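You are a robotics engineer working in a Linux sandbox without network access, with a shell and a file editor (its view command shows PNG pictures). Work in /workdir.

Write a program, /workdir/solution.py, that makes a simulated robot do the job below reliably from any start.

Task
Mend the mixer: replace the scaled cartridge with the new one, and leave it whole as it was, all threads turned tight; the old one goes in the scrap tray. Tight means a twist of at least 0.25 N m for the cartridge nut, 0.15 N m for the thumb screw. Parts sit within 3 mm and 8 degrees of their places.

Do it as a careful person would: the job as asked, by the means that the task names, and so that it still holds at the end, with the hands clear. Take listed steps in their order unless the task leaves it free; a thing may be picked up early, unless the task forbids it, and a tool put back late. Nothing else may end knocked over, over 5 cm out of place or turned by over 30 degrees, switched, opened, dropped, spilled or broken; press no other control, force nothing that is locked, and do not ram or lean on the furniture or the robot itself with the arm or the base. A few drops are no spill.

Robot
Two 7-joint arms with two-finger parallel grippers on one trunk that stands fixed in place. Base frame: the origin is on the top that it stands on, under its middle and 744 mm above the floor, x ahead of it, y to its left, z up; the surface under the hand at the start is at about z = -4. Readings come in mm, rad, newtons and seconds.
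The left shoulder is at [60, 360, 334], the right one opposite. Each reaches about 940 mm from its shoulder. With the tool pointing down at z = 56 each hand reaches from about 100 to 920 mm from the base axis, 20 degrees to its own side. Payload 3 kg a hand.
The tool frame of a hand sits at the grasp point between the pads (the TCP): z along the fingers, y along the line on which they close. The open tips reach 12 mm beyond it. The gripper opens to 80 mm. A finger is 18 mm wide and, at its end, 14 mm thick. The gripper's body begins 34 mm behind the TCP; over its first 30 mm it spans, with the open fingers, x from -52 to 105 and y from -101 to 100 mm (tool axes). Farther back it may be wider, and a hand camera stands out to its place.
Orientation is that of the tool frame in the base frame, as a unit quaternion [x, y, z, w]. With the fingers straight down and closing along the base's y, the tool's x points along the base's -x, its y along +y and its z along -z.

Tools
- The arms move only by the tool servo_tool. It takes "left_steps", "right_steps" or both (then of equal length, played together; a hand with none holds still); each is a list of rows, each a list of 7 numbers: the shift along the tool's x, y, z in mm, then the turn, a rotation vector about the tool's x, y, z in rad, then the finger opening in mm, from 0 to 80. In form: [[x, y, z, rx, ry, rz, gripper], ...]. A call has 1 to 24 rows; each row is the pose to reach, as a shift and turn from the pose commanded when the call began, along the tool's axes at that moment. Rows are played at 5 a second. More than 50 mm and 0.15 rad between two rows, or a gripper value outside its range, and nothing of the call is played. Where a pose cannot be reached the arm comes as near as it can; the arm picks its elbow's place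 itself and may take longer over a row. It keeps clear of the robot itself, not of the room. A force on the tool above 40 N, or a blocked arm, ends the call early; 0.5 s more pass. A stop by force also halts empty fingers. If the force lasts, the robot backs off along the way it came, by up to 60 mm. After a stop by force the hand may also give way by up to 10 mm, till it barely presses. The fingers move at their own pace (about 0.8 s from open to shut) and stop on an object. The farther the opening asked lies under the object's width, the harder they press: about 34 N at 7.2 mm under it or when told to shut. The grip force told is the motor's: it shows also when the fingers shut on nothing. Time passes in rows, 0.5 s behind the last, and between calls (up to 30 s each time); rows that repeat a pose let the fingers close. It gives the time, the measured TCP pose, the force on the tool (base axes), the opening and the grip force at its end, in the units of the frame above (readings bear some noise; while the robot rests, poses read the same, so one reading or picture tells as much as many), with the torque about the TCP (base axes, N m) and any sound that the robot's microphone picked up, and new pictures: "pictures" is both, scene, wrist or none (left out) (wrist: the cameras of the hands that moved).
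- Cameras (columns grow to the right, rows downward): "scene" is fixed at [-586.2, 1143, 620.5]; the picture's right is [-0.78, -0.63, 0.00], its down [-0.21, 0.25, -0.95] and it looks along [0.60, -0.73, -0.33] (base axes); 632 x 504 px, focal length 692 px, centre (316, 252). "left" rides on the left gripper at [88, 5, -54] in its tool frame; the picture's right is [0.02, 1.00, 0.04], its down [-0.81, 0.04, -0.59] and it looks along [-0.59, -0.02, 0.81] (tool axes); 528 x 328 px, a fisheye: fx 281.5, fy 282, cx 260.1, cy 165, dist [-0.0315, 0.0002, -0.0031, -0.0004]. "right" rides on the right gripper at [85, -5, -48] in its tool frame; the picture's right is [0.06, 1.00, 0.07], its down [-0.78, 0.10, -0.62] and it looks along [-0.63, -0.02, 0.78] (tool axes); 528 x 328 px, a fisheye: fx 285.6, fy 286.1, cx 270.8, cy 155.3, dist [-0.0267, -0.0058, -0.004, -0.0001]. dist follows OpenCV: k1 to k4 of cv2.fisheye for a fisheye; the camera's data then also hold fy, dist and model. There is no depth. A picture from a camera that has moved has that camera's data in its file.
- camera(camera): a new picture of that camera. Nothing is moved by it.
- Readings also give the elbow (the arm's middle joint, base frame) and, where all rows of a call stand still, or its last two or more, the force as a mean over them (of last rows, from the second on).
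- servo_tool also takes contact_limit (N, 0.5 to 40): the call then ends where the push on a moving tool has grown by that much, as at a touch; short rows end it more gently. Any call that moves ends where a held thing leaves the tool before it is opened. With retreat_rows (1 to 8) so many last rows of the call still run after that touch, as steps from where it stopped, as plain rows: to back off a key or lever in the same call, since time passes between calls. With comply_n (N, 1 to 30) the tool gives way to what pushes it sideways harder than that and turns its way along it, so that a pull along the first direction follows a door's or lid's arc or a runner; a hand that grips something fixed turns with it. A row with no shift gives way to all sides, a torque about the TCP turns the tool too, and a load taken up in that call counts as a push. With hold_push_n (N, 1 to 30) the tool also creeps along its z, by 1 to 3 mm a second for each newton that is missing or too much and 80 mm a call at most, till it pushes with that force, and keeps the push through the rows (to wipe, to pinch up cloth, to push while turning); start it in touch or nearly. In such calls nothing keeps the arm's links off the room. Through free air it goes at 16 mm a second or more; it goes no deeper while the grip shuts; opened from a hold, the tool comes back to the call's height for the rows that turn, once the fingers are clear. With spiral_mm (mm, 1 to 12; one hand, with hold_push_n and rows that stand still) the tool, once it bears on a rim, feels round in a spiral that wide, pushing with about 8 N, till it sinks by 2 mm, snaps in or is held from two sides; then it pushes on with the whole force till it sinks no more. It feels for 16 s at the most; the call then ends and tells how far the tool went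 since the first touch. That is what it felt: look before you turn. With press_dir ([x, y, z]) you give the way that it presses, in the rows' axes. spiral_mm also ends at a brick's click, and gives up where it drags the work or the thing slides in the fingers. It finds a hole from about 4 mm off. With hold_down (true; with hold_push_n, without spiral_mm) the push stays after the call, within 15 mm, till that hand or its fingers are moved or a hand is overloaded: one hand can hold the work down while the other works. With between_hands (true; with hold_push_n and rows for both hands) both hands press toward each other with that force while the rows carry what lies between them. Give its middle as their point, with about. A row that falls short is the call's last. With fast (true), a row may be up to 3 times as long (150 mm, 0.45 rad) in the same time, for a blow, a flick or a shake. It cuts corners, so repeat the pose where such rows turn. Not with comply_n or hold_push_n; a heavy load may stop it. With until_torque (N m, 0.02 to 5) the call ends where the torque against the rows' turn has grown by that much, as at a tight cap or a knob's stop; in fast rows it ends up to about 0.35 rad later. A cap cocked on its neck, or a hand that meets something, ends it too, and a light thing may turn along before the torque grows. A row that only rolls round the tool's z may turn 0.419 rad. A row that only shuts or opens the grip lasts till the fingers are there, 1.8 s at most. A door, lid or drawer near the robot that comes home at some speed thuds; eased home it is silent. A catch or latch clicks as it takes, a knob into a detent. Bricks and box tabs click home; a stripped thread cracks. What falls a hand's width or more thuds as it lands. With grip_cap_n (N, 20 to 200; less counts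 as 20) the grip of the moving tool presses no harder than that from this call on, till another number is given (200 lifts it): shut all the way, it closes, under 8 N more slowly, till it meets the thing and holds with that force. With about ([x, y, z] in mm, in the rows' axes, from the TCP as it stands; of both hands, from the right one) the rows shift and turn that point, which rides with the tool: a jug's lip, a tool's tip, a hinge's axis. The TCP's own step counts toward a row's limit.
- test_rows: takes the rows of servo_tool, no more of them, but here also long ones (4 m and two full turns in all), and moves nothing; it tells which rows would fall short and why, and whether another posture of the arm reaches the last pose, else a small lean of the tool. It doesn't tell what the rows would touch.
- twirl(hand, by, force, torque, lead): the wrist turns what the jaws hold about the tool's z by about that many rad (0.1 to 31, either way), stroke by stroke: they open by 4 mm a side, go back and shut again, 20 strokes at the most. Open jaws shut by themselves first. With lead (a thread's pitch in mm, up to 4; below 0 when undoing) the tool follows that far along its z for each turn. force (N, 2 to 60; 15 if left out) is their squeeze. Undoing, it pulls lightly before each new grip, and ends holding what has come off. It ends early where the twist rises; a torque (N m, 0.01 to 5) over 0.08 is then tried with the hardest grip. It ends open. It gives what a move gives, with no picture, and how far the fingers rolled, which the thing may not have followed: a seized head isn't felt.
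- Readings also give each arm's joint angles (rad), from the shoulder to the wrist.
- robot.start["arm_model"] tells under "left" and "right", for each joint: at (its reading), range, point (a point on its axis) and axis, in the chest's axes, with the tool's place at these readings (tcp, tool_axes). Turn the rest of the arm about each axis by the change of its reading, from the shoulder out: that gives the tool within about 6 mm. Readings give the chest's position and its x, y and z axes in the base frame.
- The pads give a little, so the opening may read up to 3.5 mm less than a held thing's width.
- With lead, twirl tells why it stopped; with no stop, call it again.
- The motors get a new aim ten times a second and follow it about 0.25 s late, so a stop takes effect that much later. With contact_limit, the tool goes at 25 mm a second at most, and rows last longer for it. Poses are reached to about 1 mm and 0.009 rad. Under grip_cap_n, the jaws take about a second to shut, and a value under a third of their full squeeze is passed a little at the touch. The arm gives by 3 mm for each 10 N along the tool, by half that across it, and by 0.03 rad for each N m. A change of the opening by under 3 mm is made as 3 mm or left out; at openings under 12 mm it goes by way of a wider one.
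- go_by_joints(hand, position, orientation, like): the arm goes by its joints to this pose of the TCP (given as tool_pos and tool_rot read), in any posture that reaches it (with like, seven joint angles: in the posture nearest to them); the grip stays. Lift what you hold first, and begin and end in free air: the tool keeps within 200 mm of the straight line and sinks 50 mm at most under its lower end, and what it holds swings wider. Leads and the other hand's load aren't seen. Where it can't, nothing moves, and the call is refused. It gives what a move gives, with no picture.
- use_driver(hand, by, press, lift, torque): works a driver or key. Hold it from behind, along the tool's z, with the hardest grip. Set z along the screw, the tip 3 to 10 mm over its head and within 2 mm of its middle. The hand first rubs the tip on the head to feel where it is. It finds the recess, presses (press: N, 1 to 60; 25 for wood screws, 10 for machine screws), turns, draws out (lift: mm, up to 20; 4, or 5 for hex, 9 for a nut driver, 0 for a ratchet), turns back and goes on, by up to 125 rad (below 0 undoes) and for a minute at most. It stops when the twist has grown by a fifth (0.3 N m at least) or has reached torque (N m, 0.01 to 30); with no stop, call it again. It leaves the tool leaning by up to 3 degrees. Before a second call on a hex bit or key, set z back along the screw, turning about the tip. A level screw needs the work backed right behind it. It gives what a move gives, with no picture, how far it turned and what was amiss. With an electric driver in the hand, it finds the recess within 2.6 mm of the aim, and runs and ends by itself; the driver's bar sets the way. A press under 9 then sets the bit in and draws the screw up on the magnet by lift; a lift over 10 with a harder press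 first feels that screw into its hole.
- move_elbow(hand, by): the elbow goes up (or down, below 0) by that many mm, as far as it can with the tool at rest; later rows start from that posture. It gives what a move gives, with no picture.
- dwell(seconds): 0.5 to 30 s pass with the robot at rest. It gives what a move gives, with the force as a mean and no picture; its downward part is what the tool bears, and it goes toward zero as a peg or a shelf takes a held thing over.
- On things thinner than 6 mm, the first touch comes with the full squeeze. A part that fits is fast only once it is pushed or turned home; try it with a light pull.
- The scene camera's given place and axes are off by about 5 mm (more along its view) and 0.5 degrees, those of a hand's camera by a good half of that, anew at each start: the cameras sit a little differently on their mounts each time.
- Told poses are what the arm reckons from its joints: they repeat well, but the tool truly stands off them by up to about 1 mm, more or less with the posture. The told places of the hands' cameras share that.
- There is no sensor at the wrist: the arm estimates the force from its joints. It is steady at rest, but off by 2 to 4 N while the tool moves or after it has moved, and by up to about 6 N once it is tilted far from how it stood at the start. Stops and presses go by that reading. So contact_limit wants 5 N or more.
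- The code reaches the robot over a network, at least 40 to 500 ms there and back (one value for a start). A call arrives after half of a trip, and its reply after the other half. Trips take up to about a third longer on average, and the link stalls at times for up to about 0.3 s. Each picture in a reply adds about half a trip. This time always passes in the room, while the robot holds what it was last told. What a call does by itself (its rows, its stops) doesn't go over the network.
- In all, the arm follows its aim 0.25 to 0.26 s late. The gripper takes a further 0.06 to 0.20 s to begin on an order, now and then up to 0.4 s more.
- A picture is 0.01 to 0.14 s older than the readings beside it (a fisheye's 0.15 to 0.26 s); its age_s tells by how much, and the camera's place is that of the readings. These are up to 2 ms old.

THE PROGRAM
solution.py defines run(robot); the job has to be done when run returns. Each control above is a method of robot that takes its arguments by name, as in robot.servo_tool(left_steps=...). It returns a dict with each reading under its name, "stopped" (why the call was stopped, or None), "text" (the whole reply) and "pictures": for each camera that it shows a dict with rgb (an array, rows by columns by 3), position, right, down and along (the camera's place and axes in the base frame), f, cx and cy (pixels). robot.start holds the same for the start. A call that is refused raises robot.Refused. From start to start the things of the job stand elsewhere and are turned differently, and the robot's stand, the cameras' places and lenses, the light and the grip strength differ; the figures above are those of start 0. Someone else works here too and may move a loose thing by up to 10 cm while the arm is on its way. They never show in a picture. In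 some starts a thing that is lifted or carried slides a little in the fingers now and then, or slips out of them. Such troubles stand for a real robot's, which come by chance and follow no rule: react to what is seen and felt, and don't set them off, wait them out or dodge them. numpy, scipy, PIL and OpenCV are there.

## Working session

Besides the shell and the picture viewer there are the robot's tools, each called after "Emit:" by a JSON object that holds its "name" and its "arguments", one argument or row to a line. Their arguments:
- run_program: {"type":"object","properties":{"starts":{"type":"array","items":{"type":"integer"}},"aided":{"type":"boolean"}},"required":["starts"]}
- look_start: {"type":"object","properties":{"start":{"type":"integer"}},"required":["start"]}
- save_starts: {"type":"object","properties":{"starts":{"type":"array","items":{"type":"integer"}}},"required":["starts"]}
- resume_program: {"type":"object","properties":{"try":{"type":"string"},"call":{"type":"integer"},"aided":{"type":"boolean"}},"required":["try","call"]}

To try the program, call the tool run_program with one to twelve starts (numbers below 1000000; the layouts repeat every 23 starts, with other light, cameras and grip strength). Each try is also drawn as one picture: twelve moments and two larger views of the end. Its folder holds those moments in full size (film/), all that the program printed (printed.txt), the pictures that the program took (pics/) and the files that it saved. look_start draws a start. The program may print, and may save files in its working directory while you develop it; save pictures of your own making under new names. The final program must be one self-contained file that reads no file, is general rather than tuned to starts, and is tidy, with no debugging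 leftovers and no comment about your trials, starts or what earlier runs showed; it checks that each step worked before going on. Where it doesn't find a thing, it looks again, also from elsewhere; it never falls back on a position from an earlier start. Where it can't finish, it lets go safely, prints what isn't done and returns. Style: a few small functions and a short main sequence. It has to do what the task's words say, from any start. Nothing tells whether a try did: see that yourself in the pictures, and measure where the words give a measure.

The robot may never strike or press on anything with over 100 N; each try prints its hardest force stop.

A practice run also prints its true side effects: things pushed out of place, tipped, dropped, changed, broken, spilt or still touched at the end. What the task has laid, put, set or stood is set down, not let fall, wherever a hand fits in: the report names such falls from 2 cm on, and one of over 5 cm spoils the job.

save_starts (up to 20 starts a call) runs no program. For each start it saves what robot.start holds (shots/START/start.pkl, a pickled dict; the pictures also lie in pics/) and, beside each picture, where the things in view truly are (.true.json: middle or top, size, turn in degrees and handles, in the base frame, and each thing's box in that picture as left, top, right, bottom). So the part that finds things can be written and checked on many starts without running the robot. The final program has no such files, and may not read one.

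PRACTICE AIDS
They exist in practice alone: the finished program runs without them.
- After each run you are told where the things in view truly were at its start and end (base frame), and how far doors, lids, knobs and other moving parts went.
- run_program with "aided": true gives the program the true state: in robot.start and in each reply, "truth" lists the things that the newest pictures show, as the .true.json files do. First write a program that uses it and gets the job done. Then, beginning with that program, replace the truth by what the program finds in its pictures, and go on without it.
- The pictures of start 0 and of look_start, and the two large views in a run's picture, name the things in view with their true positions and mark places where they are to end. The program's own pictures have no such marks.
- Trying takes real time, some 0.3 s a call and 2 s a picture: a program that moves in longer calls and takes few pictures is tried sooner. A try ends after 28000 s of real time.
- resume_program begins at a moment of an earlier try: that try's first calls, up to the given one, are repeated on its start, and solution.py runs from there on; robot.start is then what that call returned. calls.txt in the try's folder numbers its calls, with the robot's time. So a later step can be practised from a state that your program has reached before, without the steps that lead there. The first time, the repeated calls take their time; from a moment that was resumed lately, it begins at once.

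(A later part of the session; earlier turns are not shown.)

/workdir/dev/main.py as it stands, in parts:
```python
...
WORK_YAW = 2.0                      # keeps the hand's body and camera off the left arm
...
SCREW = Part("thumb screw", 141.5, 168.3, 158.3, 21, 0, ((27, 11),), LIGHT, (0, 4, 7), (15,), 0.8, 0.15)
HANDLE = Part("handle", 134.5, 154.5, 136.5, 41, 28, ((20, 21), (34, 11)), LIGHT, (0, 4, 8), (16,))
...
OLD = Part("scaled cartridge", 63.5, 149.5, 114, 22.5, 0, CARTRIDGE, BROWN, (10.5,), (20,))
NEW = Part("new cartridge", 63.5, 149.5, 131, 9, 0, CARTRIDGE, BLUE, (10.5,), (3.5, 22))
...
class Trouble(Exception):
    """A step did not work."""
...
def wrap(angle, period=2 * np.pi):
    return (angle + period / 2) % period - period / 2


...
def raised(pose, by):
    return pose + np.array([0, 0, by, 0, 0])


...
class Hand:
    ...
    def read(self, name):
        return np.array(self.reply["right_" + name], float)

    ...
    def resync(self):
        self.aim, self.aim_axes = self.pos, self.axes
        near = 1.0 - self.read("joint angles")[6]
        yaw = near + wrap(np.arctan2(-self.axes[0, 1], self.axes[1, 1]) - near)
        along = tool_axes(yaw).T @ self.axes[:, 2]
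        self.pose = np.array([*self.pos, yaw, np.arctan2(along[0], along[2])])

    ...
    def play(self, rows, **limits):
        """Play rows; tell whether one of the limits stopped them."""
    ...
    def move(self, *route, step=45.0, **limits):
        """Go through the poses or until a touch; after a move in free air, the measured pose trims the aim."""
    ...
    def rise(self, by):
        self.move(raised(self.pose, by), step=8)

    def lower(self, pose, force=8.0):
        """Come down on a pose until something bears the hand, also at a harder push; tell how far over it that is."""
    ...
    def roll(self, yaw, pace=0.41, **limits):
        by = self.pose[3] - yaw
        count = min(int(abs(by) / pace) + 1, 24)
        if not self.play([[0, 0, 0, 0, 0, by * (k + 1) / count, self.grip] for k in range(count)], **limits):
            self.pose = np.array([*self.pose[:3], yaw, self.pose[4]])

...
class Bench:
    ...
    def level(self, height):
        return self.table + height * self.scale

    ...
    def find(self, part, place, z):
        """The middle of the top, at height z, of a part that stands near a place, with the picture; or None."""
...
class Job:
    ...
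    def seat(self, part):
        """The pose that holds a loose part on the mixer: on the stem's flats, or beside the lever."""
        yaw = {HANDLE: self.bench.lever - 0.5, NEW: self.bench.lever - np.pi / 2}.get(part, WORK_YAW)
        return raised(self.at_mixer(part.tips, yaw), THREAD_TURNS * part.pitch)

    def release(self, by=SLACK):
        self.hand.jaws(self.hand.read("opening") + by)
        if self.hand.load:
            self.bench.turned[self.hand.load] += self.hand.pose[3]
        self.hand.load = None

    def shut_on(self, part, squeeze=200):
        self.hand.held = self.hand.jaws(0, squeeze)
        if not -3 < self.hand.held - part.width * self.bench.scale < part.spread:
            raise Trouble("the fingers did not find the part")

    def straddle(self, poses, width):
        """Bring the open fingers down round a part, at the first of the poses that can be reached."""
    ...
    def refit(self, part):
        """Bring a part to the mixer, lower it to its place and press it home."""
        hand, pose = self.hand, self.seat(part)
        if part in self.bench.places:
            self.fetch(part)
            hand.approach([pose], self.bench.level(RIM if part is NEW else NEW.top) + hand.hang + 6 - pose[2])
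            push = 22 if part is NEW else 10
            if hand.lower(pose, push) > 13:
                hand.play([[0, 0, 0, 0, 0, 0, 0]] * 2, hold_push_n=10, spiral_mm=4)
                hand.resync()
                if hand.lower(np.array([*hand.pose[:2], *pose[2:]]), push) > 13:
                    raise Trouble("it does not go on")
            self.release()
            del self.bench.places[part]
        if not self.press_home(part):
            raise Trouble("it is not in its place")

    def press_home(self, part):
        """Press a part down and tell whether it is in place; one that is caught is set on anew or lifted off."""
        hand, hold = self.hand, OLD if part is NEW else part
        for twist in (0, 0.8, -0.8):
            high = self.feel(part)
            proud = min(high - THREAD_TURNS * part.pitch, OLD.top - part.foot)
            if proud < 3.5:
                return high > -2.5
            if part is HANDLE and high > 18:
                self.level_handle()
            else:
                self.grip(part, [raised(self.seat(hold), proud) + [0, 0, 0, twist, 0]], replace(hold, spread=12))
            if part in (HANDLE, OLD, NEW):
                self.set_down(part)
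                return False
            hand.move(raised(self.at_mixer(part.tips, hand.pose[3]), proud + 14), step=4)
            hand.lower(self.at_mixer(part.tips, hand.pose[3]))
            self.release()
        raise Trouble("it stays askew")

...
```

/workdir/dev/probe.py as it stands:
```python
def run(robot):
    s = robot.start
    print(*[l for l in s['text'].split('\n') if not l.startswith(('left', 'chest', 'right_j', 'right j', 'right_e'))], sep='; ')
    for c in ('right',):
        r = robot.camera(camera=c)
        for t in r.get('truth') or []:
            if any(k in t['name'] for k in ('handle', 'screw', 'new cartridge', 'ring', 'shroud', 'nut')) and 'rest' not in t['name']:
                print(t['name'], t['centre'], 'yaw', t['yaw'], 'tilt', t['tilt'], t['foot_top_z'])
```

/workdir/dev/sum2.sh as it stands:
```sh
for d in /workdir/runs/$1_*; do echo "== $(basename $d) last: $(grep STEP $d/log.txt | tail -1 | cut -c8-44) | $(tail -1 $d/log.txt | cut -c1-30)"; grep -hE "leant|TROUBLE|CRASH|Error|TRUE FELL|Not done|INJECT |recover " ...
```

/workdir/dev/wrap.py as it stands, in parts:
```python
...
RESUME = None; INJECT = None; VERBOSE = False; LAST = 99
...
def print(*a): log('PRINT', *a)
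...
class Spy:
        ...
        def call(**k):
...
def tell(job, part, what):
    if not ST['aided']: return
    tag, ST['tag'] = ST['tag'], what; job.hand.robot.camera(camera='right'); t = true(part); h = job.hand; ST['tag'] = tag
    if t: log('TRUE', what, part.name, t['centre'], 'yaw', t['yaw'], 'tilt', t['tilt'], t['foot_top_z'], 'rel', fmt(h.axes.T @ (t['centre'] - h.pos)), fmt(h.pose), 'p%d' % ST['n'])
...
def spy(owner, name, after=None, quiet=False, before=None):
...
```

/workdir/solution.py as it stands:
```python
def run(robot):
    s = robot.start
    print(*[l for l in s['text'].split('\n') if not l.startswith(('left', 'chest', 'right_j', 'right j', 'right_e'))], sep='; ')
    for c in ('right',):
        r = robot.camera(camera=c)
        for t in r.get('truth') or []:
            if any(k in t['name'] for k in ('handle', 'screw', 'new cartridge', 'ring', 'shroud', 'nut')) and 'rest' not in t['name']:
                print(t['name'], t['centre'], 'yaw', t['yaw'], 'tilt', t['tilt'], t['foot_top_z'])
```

```bash
cd /workdir; for s in 502 505; do echo == $s; awk '{printf "%s", ($4=="camera"? " ["$1"]": $4=="test_rows"? " T"$1 : $4=="servo_tool"? "." : "*")}' runs/089_start$s/calls.txt | sed -E 's/( T[0-9]+){3,}/ TT/g' | cut -c1-2600; echo; done; cat dev/res.py
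```

```text
== 502
**** [5] T6....... [14] T15..... [21] T22...... [29] T30.. [33] T34......... T44....... [52] T53.......... T64....... [72]. T74......................... T100.. TT..................................... T144... T148..... T154... T158..... T164... T168..... T174.. TT..................................... T218... T222..... T228.*.... [235]. T237.......... T248......... T258.......... [269] T270...... [277] T278. T280...*...... T291..... T297..... T303..... [309] T310. T312..... T318.... T323...... T330.. TT....................................................................... T408.... T413..... [419] T420. T422....... T430..... [436] T437.. [440] T441.. [444] T445... [449] T450..... [456] T457...... [464] T465.. [468] T469......... [479] T480... [484] T485. T487...... T494... T498.... T503..... [509] T510. T512..... T518.... T523..... T529..... [535] T536. T538...... T545... T549..... T555.. TT................................................................ T626.... T631..... [637]

== 505
**** [5] T6....... [14] T15..... [21] T22...... [29] T30.. [33] T34......... T44....... [52] T53.......... T64....... [72]. T74......................... T100.. TT............................................ T151... T155..... T161... T165..... T171... T175..... T181.. TT..................................... T225... T229..... T235..... [241]. T243....... T251.*.*......* T263..... [269] T270..... [276] T277. T279......... T289.. T292.... T297..... [303] T304..... [310] T311...... [318] T319.. [322] TT.... [333] TT.. [342] TT.. [348] T349........... [361] T362..... [368] T369...... [376] T377.. [380] TT.... [391] TT.. [400] TT.. [406] TT.. [414] T415. T417........ TT.... T440.*...... [449].* T452..... [458] T459.. [462] T463.. [466] T467..... [473] T474...... [481] T482.. [485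] T486......... [496] T497.. [500] T501.. [504] T505.. [508] T509. T511....... T519......*.*. TT.....* T539..... [545] T546. T548..... T554..... T560..... T566..... [572] T573. T575...... T582.... T587...... T594.. TT.................................................. T651.... T656..... [662] T663. T665....... T673..... [679] T680... [684] T685... [689] T690... [694] T695..... [701] T702...... [709] T710.. [713] T714.......... [725] T726.. [729] T730. T732...... T739... T743.... T748..... [754] T755. T757...... T764.... T769..... T775..... [781] T782. T784..... T790... T794...... T801.. TT......................................................... T865.... T870..... [876]

# usage: res.py RUN STEP [extra files...] -> solution.py ; prints call
import sys,pickle,base64,zlib
raw=open(f'/workdir/runs/{sys.argv[1]}/step{int(sys.argv[2]):02d}.st','rb').read()
s=open('/workdir/dev/main.py').read()+open('/workdir/dev/wrap.py').read()
s+='\nRESUME = pickle.loads(zlib.decompress(base64.b64decode(%r)))\n'%base64.b64encode(zlib.compress(raw))
for f in sys.argv[3:]: s+= open(f).read() if f.endswith('.py') else '\n'+f+'\n'
open('/workdir/solution.py','w').write(s)
print('call',pickle.loads(raw)['calls'])
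```

View /workdir/runs/094_start506/film.png

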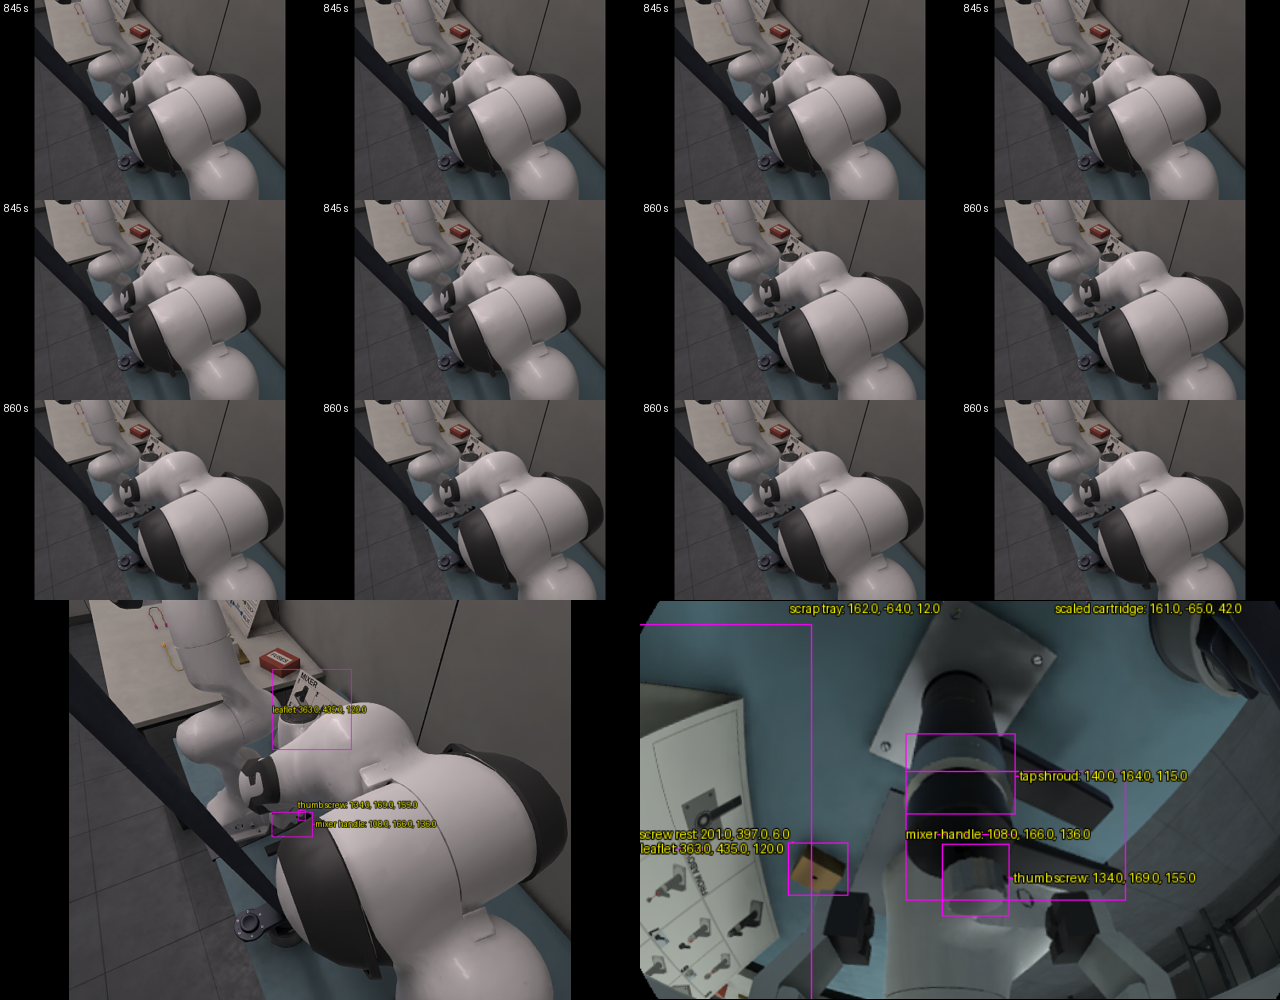

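Emit:
{"name": "resume_program", "arguments": {
  "try": "089_start502",
  "call": 423,
  "aided": true
}}

```text
start 502: the program ran to its end; ended at 590 s after 1 calls; force stops 0; side effects: none; picture: runs/096_start502/film.png
truly, at the start (base frame, mm): new cartridge middle [200.0, 229.0, 36.0], turned -17.0 degrees; mixer handle middle [142.0, 129.0, 132.0], turned -104.0 degrees; tap shroud middle [172.0, 121.0, 110.0], turned -104.0 degrees; thumb screw middle [172.0, 121.0, 142.0], turned 155.0 degrees; leaflet middle [546.0, 356.0, 135.0], turned -115.0 degrees; screw rest middle [237.0, 449.0, 5.0], turned -126.0 degrees
truly, at the end (base frame, mm): new cartridge middle [173.0, 121.0, 96.0], turned -105.0 degrees; limiter ring middle [404.0, -47.0, -1.0], turned -104.0 degrees; mixer handle middle [318.0, 48.0, 5.0], turned -104.0 degrees; cartridge nut middle [172.0, 121.0, 100.0], turned 2.0 degrees; tap shroud middle [299.0, -52.0, 6.0], turned -105.0 degrees; thumb screw middle [349.0, 40.0, 13.0], turned -111.0 degrees; scaled cartridge middle [150.0, -114.0, 40.0], turned -24.0 degrees; scrap top [148.0, -117.0, -1.0], turned -96.0 degrees; scrap tray middle [148.0, -117.0, 11.0], turned -96.0 degrees; leaflet middle [546.0, 356.0, 135.0], turned -115.0 degrees
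clock: 589.9; right_tool_pos: [358.2, -3.7, 197.3]; right_tool_rot: [0.893, -0.417, 0.153, 0.07]; right_ft_force: [-0.9, 1.1, -1.8]; right_wrist_torque: [-0.27, 0.16, -0.27]; right_opening: 45.9; right_finger_force: 0.0
new cartridge [173.0, 121.0, 96.0] yaw -105.0 tilt 0 [56.0, 137.0]
limiter ring [404.0, -47.0, -1.0] yaw -104.0 tilt 0 [-5.0, 4.0]
mixer handle [318.0, 48.0, 5.0] yaw -104.0 tilt 0 [-5.0, 14.0]
cartridge nut [172.0, 121.0, 100.0] yaw 2.0 tilt 0 [91.0, 109.0]
tap shroud [299.0, -52.0, 6.0] yaw -105.0 tilt 0 [-5.0, 18.0]
thumb screw [349.0, 40.0, 13.0] yaw -111.0 tilt 0 [1.0, 25.0]
```

Emit:
{"name": "resume_program", "arguments": {
  "try": "089_start502",
  "call": 429,
  "aided": true
}}

```text
start 502: the program ran to its end; ended at 600 s after 1 calls; force stops 0; side effects: none; picture: runs/097_start502/film.png
truly, at the start (base frame, mm): new cartridge middle [200.0, 229.0, 36.0], turned -17.0 degrees; mixer handle middle [142.0, 129.0, 132.0], turned -104.0 degrees; tap shroud middle [172.0, 121.0, 110.0], turned -104.0 degrees; thumb screw middle [172.0, 121.0, 142.0], turned 155.0 degrees; leaflet middle [546.0, 356.0, 135.0], turned -115.0 degrees; screw rest middle [237.0, 449.0, 5.0], turned -126.0 degrees
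truly, at the end (base frame, mm): new cartridge middle [173.0, 121.0, 96.0], turned -105.0 degrees; limiter ring middle [425.0, 30.0, -1.0], turned -103.0 degrees; mixer handle middle [318.0, 48.0, 5.0], turned -104.0 degrees; cartridge nut middle [172.0, 121.0, 100.0], turned 2.0 degrees; tap shroud middle [299.0, -52.0, 6.0], turned -105.0 degrees; thumb screw middle [349.0, 40.0, 13.0], turned -111.0 degrees; scaled cartridge middle [150.0, -114.0, 40.0], turned -24.0 degrees; scrap top [148.0, -117.0, -1.0], turned -96.0 degrees; scrap tray middle [148.0, -117.0, 11.0], turned -96.0 degrees; leaflet middle [546.0, 356.0, 135.0], turned -115.0 degrees
clock: 600.0; right_tool_pos: [405.1, -47.5, 9.7]; right_tool_rot: [0.842, -0.539, -0.001, 0.001]; right_ft_force: [0.6, 0.2, -1.7]; right_mean force: [0.6, 0.08, -1.57]; right_wrist_torque: [0.11, 0.56, -0.16]; right_opening: 25.1; right_finger_force: 0.1
new cartridge [173.0, 121.0, 96.0] yaw -105.0 tilt 0 [56.0, 137.0]
limiter ring [425.0, 30.0, -1.0] yaw -103.0 tilt 0 [-5.0, 4.0]
mixer handle [318.0, 48.0, 5.0] yaw -104.0 tilt 0 [-5.0, 14.0]
cartridge nut [172.0, 121.0, 100.0] yaw 2.0 tilt 0 [91.0, 109.0]
tap shroud [299.0, -52.0, 6.0] yaw -105.0 tilt 0 [-5.0, 18.0]
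thumb screw [349.0, 40.0, 13.0] yaw -111.0 tilt 0 [1.0, 25.0]
```

```bash
cd /workdir; sh dev/sum2.sh 090; sed -n '/STEP 12/,/STEP 13/p' runs/090_start502/log.txt | cut -c1-200;  grep -n "tests [0-9][0-9]" runs/090_start510/log.txt | cut -c1-200
```

```text
== 090_start502 last: STEP 16 scrap scaled cartridge call 5 |   796  END
== 090_start505 last: STEP 16 scrap scaled cartridge call 5 |   824  END
== 090_start506 last: STEP 16 scrap scaled cartridge call 1 |  1264  END
 601 approach no way to reach it [300.2 20.2 330.3 2.00 0.00] open 37.8 row 12, 13, 14, 15, 16, 17, 18, 19 (ro <new cartridge>
== 090_start510 last: STEP 16 scrap scaled cartridge call 1 |   968  END
  550  STEP 12 refit limiter ring call 383
  550    find limiter ring, [404.0 -52.0], 4.39
  556      -> ([404.6 -52.6], {}) 
  556      TRUE [404.0, -52.0, -1.0] yaw -104.0 tilt 0 err [0.62 -0.62]
  576   lower -> 0.17 
  584    lower -> 0.02 
  585   feel -> 0.02 
  585  STEP 13 refit shroud call 408
40:  469      approach -> [210.0 325.5 55.0 2.60 -0.60] tests 366
```

```bash
cd /workdir; python - <<'E'
import glob,re,collections
seen={}
tot=set()
for f in sorted(glob.glob('runs/*/log.txt')):
    t=open(f).read()
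    if 'INJECT' in t or 'STEP 1 ' not in t: continue
    run=f.split('/')[1]; n=int(run[:3])
    if n<30: continue
    tot.add(run)
    step=None; ev=[]
    for l in t.split('\n'):
        if ' STEP ' in l: step=re.sub(r' call.*','',l.split('STEP')[1]).strip()
        if 'TROUBLE' in l and 'left the tool' in l: ev.append(step+' z'+l.split('[')[1].split()[2])
        if 'TRUE FELL thumb' in l: ev.append('screw:'+l.split('thumb screw')[1][:60])
    if ev: print(run, 'FAIL' if 'Not done' in t or 'CRASH' in t else 'ok', ev[:4])
print(len(tot))
E
```

```text
045_start128 FAIL ['3 take_off handle z174.4']
047_start201 ok ['9 refit new cartridge z68.3']
047_start204 FAIL ['7 take_off cartridge nut z182.4', '9 refit new cartridge z205.7', '9 refit new cartridge z152.6']
047_start206 FAIL ['7 take_off cartridge nut z37.9', '10 refit cartridge nut z146.8', '12 refit limiter ring z178.8', '13 refit shroud z184.1']
047_start209 ok ['9 refit new cartridge z172.1', '10 refit cartridge nut z57.1', '10 refit cartridge nut z194.2']
047_start215 ok ['9 refit new cartridge z100.1']
047_start219 FAIL ['10 refit cartridge nut z170.6']
049_start122 ok ['5 take_off limiter ring z183.7', '17 take_off handle z184.7', '19 take_off cartridge nut z170.8']
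049_start143 ok ['5 take_off limiter ring z182.5', '36 refit cartridge nut z128.3']
049_start201 ok ['16 refit handle z41.2', 'screw: [390.0, -7.0, 9.0] yaw 85.0 tilt 0 [-3.0, 22.0]', '24 refit cartridge nut z171.4']
049_start204 ok ['34 refit handle z147.1', 'screw: [371.0, 132.0, 16.0] yaw 73.0 tilt 0 [3.0, 29.0]']
049_start206 ok ['7 take_off cartridge nut z187.8', '12 refit cartridge nut z188.6', '15 refit handle z48.5', 'screw: unseen']
049_start209 ok ['5 take_off limiter ring z183.6', '9 take_off shroud z177.6', '21 take_off shroud z189.4', '25 take_off cartridge nut z194.6']
049_start219 ok ['3 take_off handle z185.1', 'screw: [353.0, -69.0, 16.0] yaw 8.0 tilt 0 [2.0, 30.0]', '7 take_off cartridge nut z172.5', '17 take_off handle z185.4']
052_start228 ok ['9 refit new cartridge z184.9']
055_start250 ok ['5 take_off limiter ring z35.9']
056_start122 ok ['7 take_off cartridge nut z33.6']
056_start128 ok ['4 take_off shroud z31.9']
062_start257 FAIL ['3 take_off handle z123.3', 'screw: [275.0, 169.0, 10.0] yaw 27.0 tilt 0 [-3.0, 24.0]']
062_start265 ok ['9 refit new cartridge z86.0']
062_start271 FAIL ['13 refit shroud z43.4', '13 refit shroud z47.4', '13 refit shroud z121.5']
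064_start257 ok ['8 scrap scaled cartridge z45.4', '8 scrap scaled cartridge z24.5', '8 scrap scaled cartridge z35.8', '8 scrap scaled cartridge z6.00']
064_start271 ok ['8 scrap scaled cartridge z34.0', '8 scrap scaled cartridge z4.90']
067_start266 ok ['7 take_off cartridge nut z40.0', '7 take_off cartridge nut z10.1']
068_start301 ok ['7 take_off cartridge nut z35.6']
068_start306 FAIL ['8 scrap scaled cartridge z189.4']
068_start310 ok ['7 take_off cartridge nut z55.9']
068_start311 ok ['10 refit cartridge nut z68.8']
076_start305 ok ['5 take_off limiter ring z78.1']
076_start311 ok ['4 take_off shroud z39.9', '12 refit limiter ring z58.7']
076_start314 ok ['7 take_off cartridge nut z186.5', '9 refit new cartridge z101.1']
078_start308 FAIL ['3 take_off handle z164.5']
080_start402 ok ['4 take_off shroud z161.5']
080_start406 ok ['8 scrap scaled cartridge z185.7']
080_start407 FAIL ['4 take_off shroud z165.5', '4 take_off shroud z24.5']
080_start409 FAIL ['4 take_off shroud z42.6']
080_start411 ok ['9 refit new cartridge z118.0']
143
```

```bash
cd /workdir; python - <<'E'
s=open('dev/main.py').read()
a=s[s.index("            push = 22 if part is NEW else 10\n"):s.index("            del self.bench.places[part]\n")]
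s=s.replace(a,"            self.put_on(pose, 22 if part is NEW else 10, 13)\n")
s=s.replace('''    def press_home(self, part):
''','''    def put_on(self, pose, push, leeway):
        """Lower the held part to its place and let go; feel round for the way if it is stopped too high."""
        hand = self.hand
        if hand.lower(pose, push) > leeway:
            hand.play([[0, 0, 0, 0, 0, 0, 0]] * 2, hold_push_n=10, spiral_mm=4)
            hand.resync()
            if hand.lower(np.array([*hand.pose[:2], *pose[2:]]), push) > leeway:
                raise Trouble("it does not go on")
        self.release()

    def centre_screw(self):
        """Put the screw back in its hole if it stands beside that on the handle."""
        bench = self.bench
        for _ in range(4):
            sight = bench.find(SCREW, bench.axis, bench.level(NEW.top + SCREW.height))
            x, y = sight[0] - bench.axis if sight else (0, 0)
            if not 2 < np.hypot(x, y) < 12:
                return
            pose = self.seat(SCREW) + [0, 0, 0, wrap(np.arctan2(x, -y) - WORK_YAW, np.pi), 0]
            self.straddle([pose + [x, y, 5, 0, 0]], SCREW.width)
            self.shut_on(SCREW)
            self.hand.move(pose + [x, y, 10, 0, 0], raised(pose, 10), step=4)
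            self.put_on(pose, 8, 2.5)
        raise Trouble("the screw does not go into its hole")

    def press_home(self, part):
''')
s=s.replace('''        hand, hold = self.hand, OLD if part is NEW else part
        for twist''','''        hand, hold = self.hand, OLD if part is NEW else part
        if part is HANDLE:
            self.centre_screw()
        for twist''')
open('dev/main.py','w').write(s)
E
cat > dev/x12.py <<'E'

RESUME['bench']['places'].pop('handle'); 
spy(Job, 'centre_screw', lambda out, job, *a: tell(job, SCREW, 'centred')); spy(Job, 'put_on', before=lambda job, *a: tell(job, SCREW, 'before'))
E
python dev/res.py 090_start506 14 dev/x12.py LAST=15
```

```text
call 1795
```

Emit:
{"name": "resume_program", "arguments": {
  "try": "089_start506",
  "call": 561,
  "aided": true
}}

```text
start 506: the program ran to its end; ended at 1149 s after 209 calls; force stops 0; side effects: none; picture: runs/098_start506/film.png
truly, at the start (base frame, mm): new cartridge middle [28.0, 95.0, 38.0], turned 131.0 degrees; mixer handle middle [108.0, 166.0, 138.0], turned -93.0 degrees; tap shroud middle [140.0, 164.0, 115.0], turned -93.0 degrees; thumb screw middle [140.0, 164.0, 147.0], turned -93.0 degrees; scrap top [162.0, -64.0, 0.0], turned -108.0 degrees; leaflet middle [363.0, 435.0, 120.0], turned -81.0 degrees
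truly, at the end (base frame, mm):
```

Emit:
{"name": "resume_program", "arguments": {
  "try": "089_start506",
  "call": 568,
  "aided": true
}}

```text
start 506: the program ran to its end; ended at 1208 s after 288 calls; force stops 0; side effects: none; picture: runs/099_start506/film.png
truly, at the start (base frame, mm): new cartridge middle [28.0, 95.0, 38.0], turned 131.0 degrees; mixer handle middle [108.0, 166.0, 138.0], turned -93.0 degrees; tap shroud middle [140.0, 164.0, 115.0], turned -93.0 degrees; thumb screw middle [140.0, 164.0, 147.0], turned -93.0 degrees; scrap top [162.0, -64.0, 0.0], turned -108.0 degrees; leaflet middle [363.0, 435.0, 120.0], turned -81.0 degrees
truly, at the end (base frame, mm): new cartridge middle [141.0, 165.0, 100.0], turned -91.0 degrees; tap shroud middle [140.0, 164.0, 115.0], turned -93.0 degrees; scaled cartridge middle [161.0, -65.0, 42.0], turned -2.0 degrees; scrap top [162.0, -64.0, 0.0], turned -108.0 degrees; leaflet middle [363.0, 436.0, 120.0], turned -80.0 degrees; screw rest middle [201.0, 397.0, 6.0], turned -104.0 degrees
```

```bash
cd /workdir; cut -c1-190 runs/098_start506/log.txt; cut -c1-190 runs/099_start506/log.txt
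```

```text
    0  STEP 14 refit handle call 1796
    0   centre_screw 
    0    find thumb screw, [140.4 164.4], 167.16
  862      -> ([134.1 167.8], {}) 
  862      TRUE [135.0, 168.0, 154.0] yaw -141.0 tilt 4 err [-0.94 -0.24]
  877    TRUE before thumb screw [137.0, 166.0, 157.0] yaw -136.0 tilt 3 [144.0, 170.0] rel [0.41 -0.37 16.1] [140.4 164.4 174.6 1.08 0.00] p2
  877    put_on [140.4 164.4 164.6 1.08 0.00], 8, 2.50
  882     lower -> 5.52 
  891     STOP stopped in row 2 (right hand): it sank and bears again, or is held from two sides; the commanded pose is now the measure
  891     NOTE ['the right tool went since the first touch: [-2.8, 0.6, -3.3]']
  894     lower -> 2.22 
  895    find thumb screw, [140.4 164.4], 167.16
  908      -> ([129.8 170.0], {}) 
  908      TRUE [131.0, 170.0, 154.0] yaw -140.0 tilt 4 err [-1.19 0.01]
  908   TRUE centred thumb screw [131.0, 170.0, 154.0] yaw -140.0 tilt 4 [140.0, 168.0] rel [7.0 -2.61 90.6] [167.2 135.6 230.6 -0.80 0.50] p5
  924    lower -> 20.58 
  925   feel -> 20.58 
  937     TROUBLE in shut_on the fingers did not find the part [121.1 165.4 145.5 -0.05 -0.20] open 18.8 call 1853 
  937  PRINT refit handle: the fingers did not find the part
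  937  recover handle
  939   centre_screw 
  939    find thumb screw, [140.4 164.4], 167.16
  950      -> ([130.8 169.8], {}) 
  950      TRUE [131.0, 170.0, 154.0] yaw -140.0 tilt 2 err [-0.19 -0.24]
  967    TRUE before thumb screw [133.0, 167.0, 158.0] yaw -139.0 tilt 8 [144.0, 172.0] rel [0.90 1.00 16.6] [140.4 164.4 174.6 1.06 0.00] p8
  967    put_on [140.4 164.4 164.6 1.06 0.00], 8, 2.50
  970     lower -> 11.12 
  988     NOTE ['the right tool went since the first touch: [-3.7, 4.8, -2.9]']
  990     lower -> 8.02 
  990     TROUBLE in put_on it does not go on [130.0 175.8 172.6 1.01 0.01] open 19.8 call 1882 
  990  PRINT recover handle: it does not go on
  990   centre_screw 
  990    find thumb screw, [140.4 164.4], 167.16
 1000     NOTE ['heard: thud']
 1024    lower -> -7.72 
 1025   feel -> -7.72 
 1025   TROUBLE in refit it is not in its place [140.4 164.4 188.0 2.00 0.00] open 27.6 call 1909 
 1025  PRINT refit handle: it is not in its place
 1025  recover handle
 1027   centre_screw 
 1027    find thumb screw, [140.4 164.4], 167.16
 1063    lower -> -8.22 
 1064   feel -> -8.22 
 1064   search handle
 1087     ELBOW [95.1, -425.0, 652.0] [1.464, -0.41, -0.534, 2.306, 0.209, 1.477, 0.948]
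 1092     FELL found [276.0 206.0]
 1092     TRUE FELL handle unseen
 1092     TRUE FELL thumb screw unseen
 1092    find handle, [276.0 206.0], 27.59
 1099      -> ([270.8 207.5], {}) 
 1099    bar_angle -> 0.29 
 1101       unwind 
 1106       TROUBLE in approach no way to reach it [300.1 20.4 329.9 2.00 -0.00] open 56.0 call 1973 
 1106  PRINT refit handle: no way to reach it
 1106  recover handle
 1107    find handle, [270.8 207.5], 27.59
 1118      -> ([270.2 207.8], {}) 
 1118    bar_angle -> 0.28 
 1121       unwind 
 1126       TROUBLE in approach no way to reach it [299.8 20.3 329.8 2.00 -0.00] open 56.0 call 1986 
 1126  PRINT refit handle: no way to reach it
 1126  recover handle
 1127    find handle, [270.2 207.8], 27.59
 1138      -> ([270.4 207.5], {}) 
 1138    bar_angle -> 0.29 
 1140       unwind 
 1145       TROUBLE in approach no way to reach it [299.6 19.9 329.9 2.00 -0.00] open 56.0 call 1999 
 1145  PRINT refit handle: no way to reach it
 1145  recover handle
 1147  STEP 15 withdraw handle call 2001
 1149  PRINT Not done: refit handle, tighten thumb screw, scrap scaled cartridge
 1149  END
    0  STEP 14 refit handle call 1796
    0   centre_screw 
    0    find thumb screw, [140.4 164.4], 167.16
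  874      -> ([131.7 169.5], {}) 
  874      TRUE [133.0, 169.0, 155.0] yaw -141.0 tilt 9 err [-1.31 0.51]
  890    TRUE before thumb screw [135.0, 166.0, 158.0] yaw -138.0 tilt 5 [144.0, 172.0] rel [1.20 0.79 16.4] [140.4 164.4 174.6 1.04 0.00] p3
  890    put_on [140.4 164.4 164.6 1.04 0.00], 8, 2.50
  893     lower -> 9.02 
  902     STOP stopped in row 2 (right hand): it sank and bears again, or is held from two sides; the commanded pose is now the measure
  902     NOTE ['the right tool went since the first touch: [-3.6, 2.0, -0.1]']
  904     lower -> 8.32 
  904     TROUBLE in put_on it does not go on [131.2 171.1 172.9 0.99 0.00] open 19.8 call 1825 
  904  PRINT refit handle: it does not go on
  904  recover handle
  906   centre_screw 
  906    find thumb screw, [140.4 164.4], 167.16
  918      -> ([128.1 170.3], {}) 
  918      TRUE [129.0, 171.0, 154.0] yaw -140.0 tilt 4 err [-0.94 -0.74]
  918   TRUE centred thumb screw [129.0, 171.0, 154.0] yaw -140.0 tilt 4 [140.0, 168.0] rel [7.4 -0.66 91.2] [164.2 135.6 230.6 -0.80 0.50] p6
  934    lower -> 20.58 
  936   feel -> 20.58 
  947     TROUBLE in shut_on the fingers did not find the part [121.1 165.4 145.5 -0.05 -0.20] open 18.8 call 1856 
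  947  PRINT recover handle: the fingers did not find the part
  947   centre_screw 
  947    find thumb screw, [140.4 164.4], 167.16
  955     NOTE ['heard: thud']
  962      TRUE [260.0, 65.0, 12.0] yaw -77.0 tilt 131 err None
  962   TRUE centred thumb screw [261.0, 66.0, 12.0] yaw -76.0 tilt 131 [-8.0, 31.0] rel [-219.4 14.7 185.5] [178.2 129.6 280.6 -0.80 0.50] p10
  979    lower -> -8.32 
  980   feel -> -8.32 
  980   TROUBLE in refit it is not in its place [140.4 164.4 188.0 2.00 0.00] open 27.0 call 1883 
  980  PRINT refit handle: it is not in its place
  980  recover handle
  982   centre_screw 
  982    find thumb screw, [140.4 164.4], 167.16
 1000      TRUE [336.0, 150.0, 12.0] yaw -73.0 tilt 131 err None
 1000   TRUE centred thumb screw [337.0, 151.0, 12.0] yaw -72.0 tilt 130 [-8.0, 31.0] rel [-213.3 129.4 188.9] [178.2 129.6 280.6 -0.80 0.50] p14
 1018    lower -> -8.62 
 1018   feel -> -8.62 
 1018   search handle
 1042     ELBOW [97.0, -424.0, 651.9] [1.475, -0.408, -0.543, 2.299, 0.208, 1.482, 0.949]
 1047    TROUBLE in search it is not in sight [251.3 172.9 383.4 0.00 0.50] open 79.6 call 1938 
 1047  PRINT recover handle: it is not in sight
 1047    find handle, [140.3 164.0], 27.59
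 1061    search handle
 1099     TROUBLE in search it is not in sight [251.3 172.9 383.4 0.00 0.50] open 79.6 call 1984 
 1099  PRINT refit handle: it is not in sight
 1099  recover handle
 1100    find handle, [140.3 164.0], 27.59
 1114    search handle
 1151     TROUBLE in search it is not in sight [251.3 172.9 383.4 0.00 0.50] open 79.6 call 2031 
 1151  PRINT refit handle: it is not in sight
 1151  recover handle
 1153    find handle, [140.3 164.0], 27.59
 1166    search handle
 1204     TROUBLE in search it is not in sight [251.3 172.9 383.4 0.00 0.50] open 79.6 call 2078 
 1204  PRINT refit handle: it is not in sight
 1204  recover handle
 1206  TRUE done handle [575.0, 579.0, 14.0] yaw -94.0 tilt 130 [-13.0, 41.0] rel [-460.6 407.0 170.5] [251.3 172.9 383.4 0.00 0.50] p40
 1206  STEP 15 withdraw handle call 2080
 1208  TRUE done handle [575.0, 585.0, 14.0] yaw -95.0 tilt 130 [-13.0, 41.0] rel [-460.6 413.0 170.5] [251.3 172.9 383.4 0.00 0.50] p41
 1208  PRINT Not done: refit handle, tighten thumb screw, scrap scaled cartridge
 1208  END
```

```bash
cd /workdir; python - <<'E'
s=open('dev/main.py').read()
s=s.replace("self.hand.move(pose + [x, y, 10, 0, 0], raised(pose, 10), step=4)","self.hand.move(pose + [x, y, 18, 0, 0], raised(pose, 18), step=2)")
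open('dev/main.py','w').write(s)
E
cat > dev/x12.py <<'E'

RESUME['bench']['places'].pop('handle'); 
spy(Job, 'centre_screw', lambda out, job, *a: tell(job, SCREW, 'centred')); spy(Job, 'put_on', before=lambda job, *a: (tell(job, SCREW, 'before'), tell(job, HANDLE, 'before')))
E
python dev/res.py 090_start506 14 dev/x12.py LAST=15
```

```text
call 1795
```

Emit:
{"name": "resume_program", "arguments": {
  "try": "089_start506",
  "call": 561,
  "aided": true
}}

```text
start 506: the program ran to its end; ended at 1043 s after 148 calls; force stops 0; side effects: none; picture: runs/100_start506/film.png
truly, at the start (base frame, mm): new cartridge middle [28.0, 95.0, 38.0], turned 131.0 degrees; mixer handle middle [108.0, 166.0, 138.0], turned -93.0 degrees; tap shroud middle [140.0, 164.0, 115.0], turned -93.0 degrees; thumb screw middle [140.0, 164.0, 147.0], turned -93.0 degrees; scrap top [162.0, -64.0, 0.0], turned -108.0 degrees; leaflet middle [363.0, 435.0, 120.0], turned -81.0 degrees
truly, at the end (base frame, mm): mixer handle middle [107.0, 165.0, 136.0], turned -91.0 degrees; tap shroud middle [140.0, 164.0, 115.0], turned -93.0 degrees; thumb screw middle [181.0, 61.0, 7.0], turned -90.0 degrees; scaled cartridge middle [161.0, -65.0, 42.0], turned -2.0 degrees; scrap top [162.0, -65.0, 0.0], turned -108.0 degrees; scrap tray middle [162.0, -65.0, 12.0], turned -108.0 degrees; screw rest middle [201.0, 397.0, 6.0], turned -104.0 degrees; leaflet middle [363.0, 435.0, 120.0], turned -81.0 degrees
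```

```bash
cd /workdir; cut -c1-190 runs/100_start506/log.txt | head -50
```

```text
    0  STEP 14 refit handle call 1796
    0   centre_screw 
    0    find thumb screw, [140.4 164.4], 167.16
  862      -> ([134.2 167.9], {}) 
  862      TRUE [135.0, 168.0, 154.0] yaw -141.0 tilt 4 err [-0.81 -0.12]
  878    TRUE before thumb screw [138.0, 165.0, 166.0] yaw -137.0 tilt 2 [153.0, 179.0] rel [0.89 -0.17 17.2] [140.4 164.4 182.6 1.06 0.00] p2
  878    TRUE before handle [111.0, 161.0, 156.0] yaw -88.0 tilt 18 [130.0, 182.0] rel [17.7 21.3 27.4] [140.4 164.4 182.6 1.06 0.00] p3
  878    put_on [140.4 164.4 164.6 1.06 0.00], 8, 2.50
  884     lower -> 16.52 
  889     STOP stopped in row 2 (right hand): it sank and bears again, or is held from two sides; the commanded pose is now the measure
  889     NOTE ['the right tool went since the first touch: [-5.6, 3.8, -9.6]']
  892     lower -> 7.02 
  892     TROUBLE in put_on it does not go on [134.5 169.3 171.6 1.03 0.01] open 19.8 call 1823 
  892  PRINT refit handle: it does not go on
  892  recover handle
  893   centre_screw 
  893    find thumb screw, [140.4 164.4], 167.16
  895      NOTE ['heard: thud']
  909      TRUE [181.0, 61.0, 7.0] yaw -90.0 tilt 90 err None
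  909   TRUE centred thumb screw [181.0, 61.0, 7.0] yaw -90.0 tilt 90 [-7.0, 21.0] rel [-174.8 -45.9 216.1] [178.2 129.6 280.6 -0.80 0.50] p7
  927    lower -> 1.78 
  928   feel -> 1.78 
  928   centre_screw 
  928    find thumb screw, [140.4 164.4], 167.16
  947      TRUE [181.0, 61.0, 7.0] yaw -90.0 tilt 90 err None
  947   TRUE centred thumb screw [181.0, 61.0, 7.0] yaw -90.0 tilt 90 [-7.0, 21.0] rel [-175.4 -46.3 216.0] [178.2 129.6 280.6 -0.80 0.50] p11
  965    lower -> 1.78 
  966   feel -> 1.78 
  966  TRUE done handle [107.0, 165.0, 136.0] yaw -91.0 tilt 4 [123.0, 149.0] rel [-14.9 30.0 52.0] [140.4 164.4 188.0 2.00 0.00] p12
  966  STEP 15 tighten thumb screw call 1882
  978    TROUBLE in shut_on the fingers did not find the part [140.4 164.4 164.6 4.05 0.00] open 0.0 call 1893 
  978  PRINT tighten thumb screw: the fingers did not find the part
  978  recover thumb screw
  979   twist -0.01 yaw 4.05 z 164.5 grip 45
  993    TROUBLE in shut_on the fingers did not find the part [140.4 164.4 164.6 4.05 0.00] open 0.0 call 1905 
  993  PRINT tighten thumb screw: the fingers did not find the part
  993  recover thumb screw
  995   twist 0.00 yaw 4.05 z 164.6 grip 45
 1009    TROUBLE in shut_on the fingers did not find the part [140.4 164.4 164.6 4.05 0.00] open 0.0 call 1917 
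 1009  PRINT tighten thumb screw: the fingers did not find the part
 1009  recover thumb screw
 1011   twist 0.00 yaw 4.05 z 164.6 grip 45
 1025    TROUBLE in shut_on the fingers did not find the part [140.4 164.4 164.6 4.05 0.00] open 0.0 call 1929 
 1025  PRINT tighten thumb screw: the fingers did not find the part
 1025  recover thumb screw
 1027   twist 0.00 yaw 4.05 z 164.4 grip 45
 1041    TROUBLE in shut_on the fingers did not find the part [140.4 164.4 164.6 4.05 0.00] open 0.0 call 1941 
 1041  PRINT tighten thumb screw: the fingers did not find the part
 1041  recover thumb screw
 1042   twist 0.01 yaw 4.05 z 164.8 grip 45
```

```bash
cd /workdir; cp dev/probe.py solution.py
```

```text
(no output)
```

Emit:
{"name": "resume_program", "arguments": {
  "try": "089_start506",
  "call": 558,
  "aided": true
}}

```text
start 506: the program ran to its end; ended at 844 s after 1 calls; force stops 1, the hardest at 59 N; side effects: mt lever is still touched; picture: runs/101_start506/film.png
truly, at the start (base frame, mm): new cartridge middle [28.0, 95.0, 38.0], turned 131.0 degrees; mixer handle middle [108.0, 166.0, 138.0], turned -93.0 degrees; tap shroud middle [140.0, 164.0, 115.0], turned -93.0 degrees; thumb screw middle [140.0, 164.0, 147.0], turned -93.0 degrees; scrap top [162.0, -64.0, 0.0], turned -108.0 degrees; leaflet middle [363.0, 435.0, 120.0], turned -81.0 degrees
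truly, at the end (base frame, mm): mixer handle middle [108.0, 166.0, 146.0], turned -92.0 degrees; tap shroud middle [140.0, 164.0, 115.0], turned -93.0 degrees; thumb screw middle [138.0, 167.0, 156.0], turned -142.0 degrees; scaled cartridge middle [161.0, -65.0, 42.0], turned -2.0 degrees; scrap top [162.0, -64.0, 0.0], turned -108.0 degrees; scrap tray middle [162.0, -64.0, 12.0], turned -108.0 degrees; screw rest middle [201.0, 397.0, 6.0], turned -104.0 degrees; leaflet middle [363.0, 435.0, 120.0], turned -81.0 degrees
clock: 843.5; right_tool_pos: [141.4, 164.1, 145.7]; right_tool_rot: [0.962, -0.273, -0.004, 0.002]; right_ft_force: [1.6, 3.4, -2.8]; right_wrist_torque: [-0.42, 0.0, 0.05]; right_opening: 39.5; right_finger_force: 45.2; stops so far: 1, the hardest at 59 N; stopped in row 9 (right hand): the force on the tool passed its limit at 59 N (the readings are from after the stop); the commanded pose is now the measured one
mixer handle [108.0, 165.0, 144.0] yaw -92.0 tilt 3 [131.0, 157.0]
tap shroud [140.0, 164.0, 115.0] yaw -93.0 tilt 0 [103.0, 126.0]
thumb screw [138.0, 166.0, 153.0] yaw -142.0 tilt 6 [139.0, 167.0]
```

Emit:
{"name": "resume_program", "arguments": {
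  "try": "089_start506",
  "call": 559,
  "aided": true
}}

```text
start 506: the program ran to its end; ended at 846 s after 1 calls; force stops 1, the hardest at 59 N; side effects: mt lever is still touched; picture: runs/102_start506/film.png
truly, at the start (base frame, mm): new cartridge middle [28.0, 95.0, 38.0], turned 131.0 degrees; mixer handle middle [108.0, 166.0, 138.0], turned -93.0 degrees; tap shroud middle [140.0, 164.0, 115.0], turned -93.0 degrees; thumb screw middle [140.0, 164.0, 147.0], turned -93.0 degrees; scrap top [162.0, -64.0, 0.0], turned -108.0 degrees; leaflet middle [363.0, 435.0, 120.0], turned -81.0 degrees
truly, at the end (base frame, mm): mixer handle middle [108.0, 166.0, 144.0], turned -92.0 degrees; tap shroud middle [140.0, 164.0, 115.0], turned -93.0 degrees; thumb screw middle [138.0, 166.0, 156.0], turned -142.0 degrees; scaled cartridge middle [161.0, -65.0, 42.0], turned -2.0 degrees; scrap top [162.0, -64.0, 0.0], turned -108.0 degrees; scrap tray middle [162.0, -64.0, 12.0], turned -108.0 degrees; screw rest middle [201.0, 397.0, 6.0], turned -104.0 degrees; leaflet middle [363.0, 435.0, 120.0], turned -81.0 degrees
clock: 845.1; right_tool_pos: [141.0, 164.7, 144.7]; right_tool_rot: [0.962, -0.273, -0.002, -0.004]; right_ft_force: [-0.4, 0.7, -2.1]; right_wrist_torque: [-0.05, -0.1, 0.06]; right_opening: 39.5; right_finger_force: 45.2; stops so far: 1, the hardest at 59 N; stopped in row 4 (right hand): the force on the tool changed by as much as was asked; the commanded pose now lies on the row's line, as far along as the tool got
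mixer handle [108.0, 166.0, 144.0] yaw -92.0 tilt 4 [130.0, 158.0]
tap shroud [140.0, 164.0, 115.0] yaw -93.0 tilt 0 [103.0, 126.0]
thumb screw [138.0, 166.0, 156.0] yaw -142.0 tilt 2 [143.0, 169.0]
```

```bash
cd /workdir; python - <<'E'
s=open('dev/main.py').read()
a=s[s.index("            pose = self.seat(SCREW) + [0, 0, 0, wrap("):s.index("            self.put_on(pose, 8, 2.5)")]
s=s.replace(a,'''            pose = self.seat(SCREW)
            self.straddle([pose + [x, y, 5, 0, 0]], SCREW.width)
            self.shut_on(SCREW)
            for side in (-1.4, 1.4, 0) * 5:
                self.hand.rise(0.9)
                self.hand.roll(WORK_YAW + side)
                tell(self, HANDLE, 'twist')
            self.hand.move(raised(pose, 18), step=4)
''')
open('dev/main.py','w').write(s)
E
python dev/res.py 090_start506 14 dev/x12.py LAST=15
```

```text
call 1795
```

Emit:
{"name": "resume_program", "arguments": {
  "try": "089_start506",
  "call": 561,
  "aided": true
}}

```text
start 506: the program ran to its end; ended at 1077 s after 159 calls; force stops 0; side effects: none; picture: runs/103_start506/film.png
truly, at the start (base frame, mm): new cartridge middle [28.0, 95.0, 38.0], turned 131.0 degrees; mixer handle middle [108.0, 166.0, 138.0], turned -93.0 degrees; tap shroud middle [140.0, 164.0, 115.0], turned -93.0 degrees; thumb screw middle [140.0, 164.0, 147.0], turned -93.0 degrees; scrap top [162.0, -64.0, 0.0], turned -108.0 degrees; leaflet middle [363.0, 435.0, 120.0], turned -81.0 degrees
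truly, at the end (base frame, mm): mixer handle middle [107.0, 166.0, 138.0], turned -92.0 degrees; tap shroud middle [140.0, 164.0, 115.0], turned -93.0 degrees; thumb screw middle [140.0, 164.0, 147.0], turned -73.0 degrees; scaled cartridge middle [161.0, -65.0, 42.0], turned -2.0 degrees; scrap top [162.0, -64.0, 0.0], turned -108.0 degrees; scrap tray middle [162.0, -64.0, 12.0], turned -108.0 degrees; screw rest middle [201.0, 397.0, 6.0], turned -104.0 degrees; leaflet middle [363.0, 435.0, 120.0], turned -81.0 degrees
```

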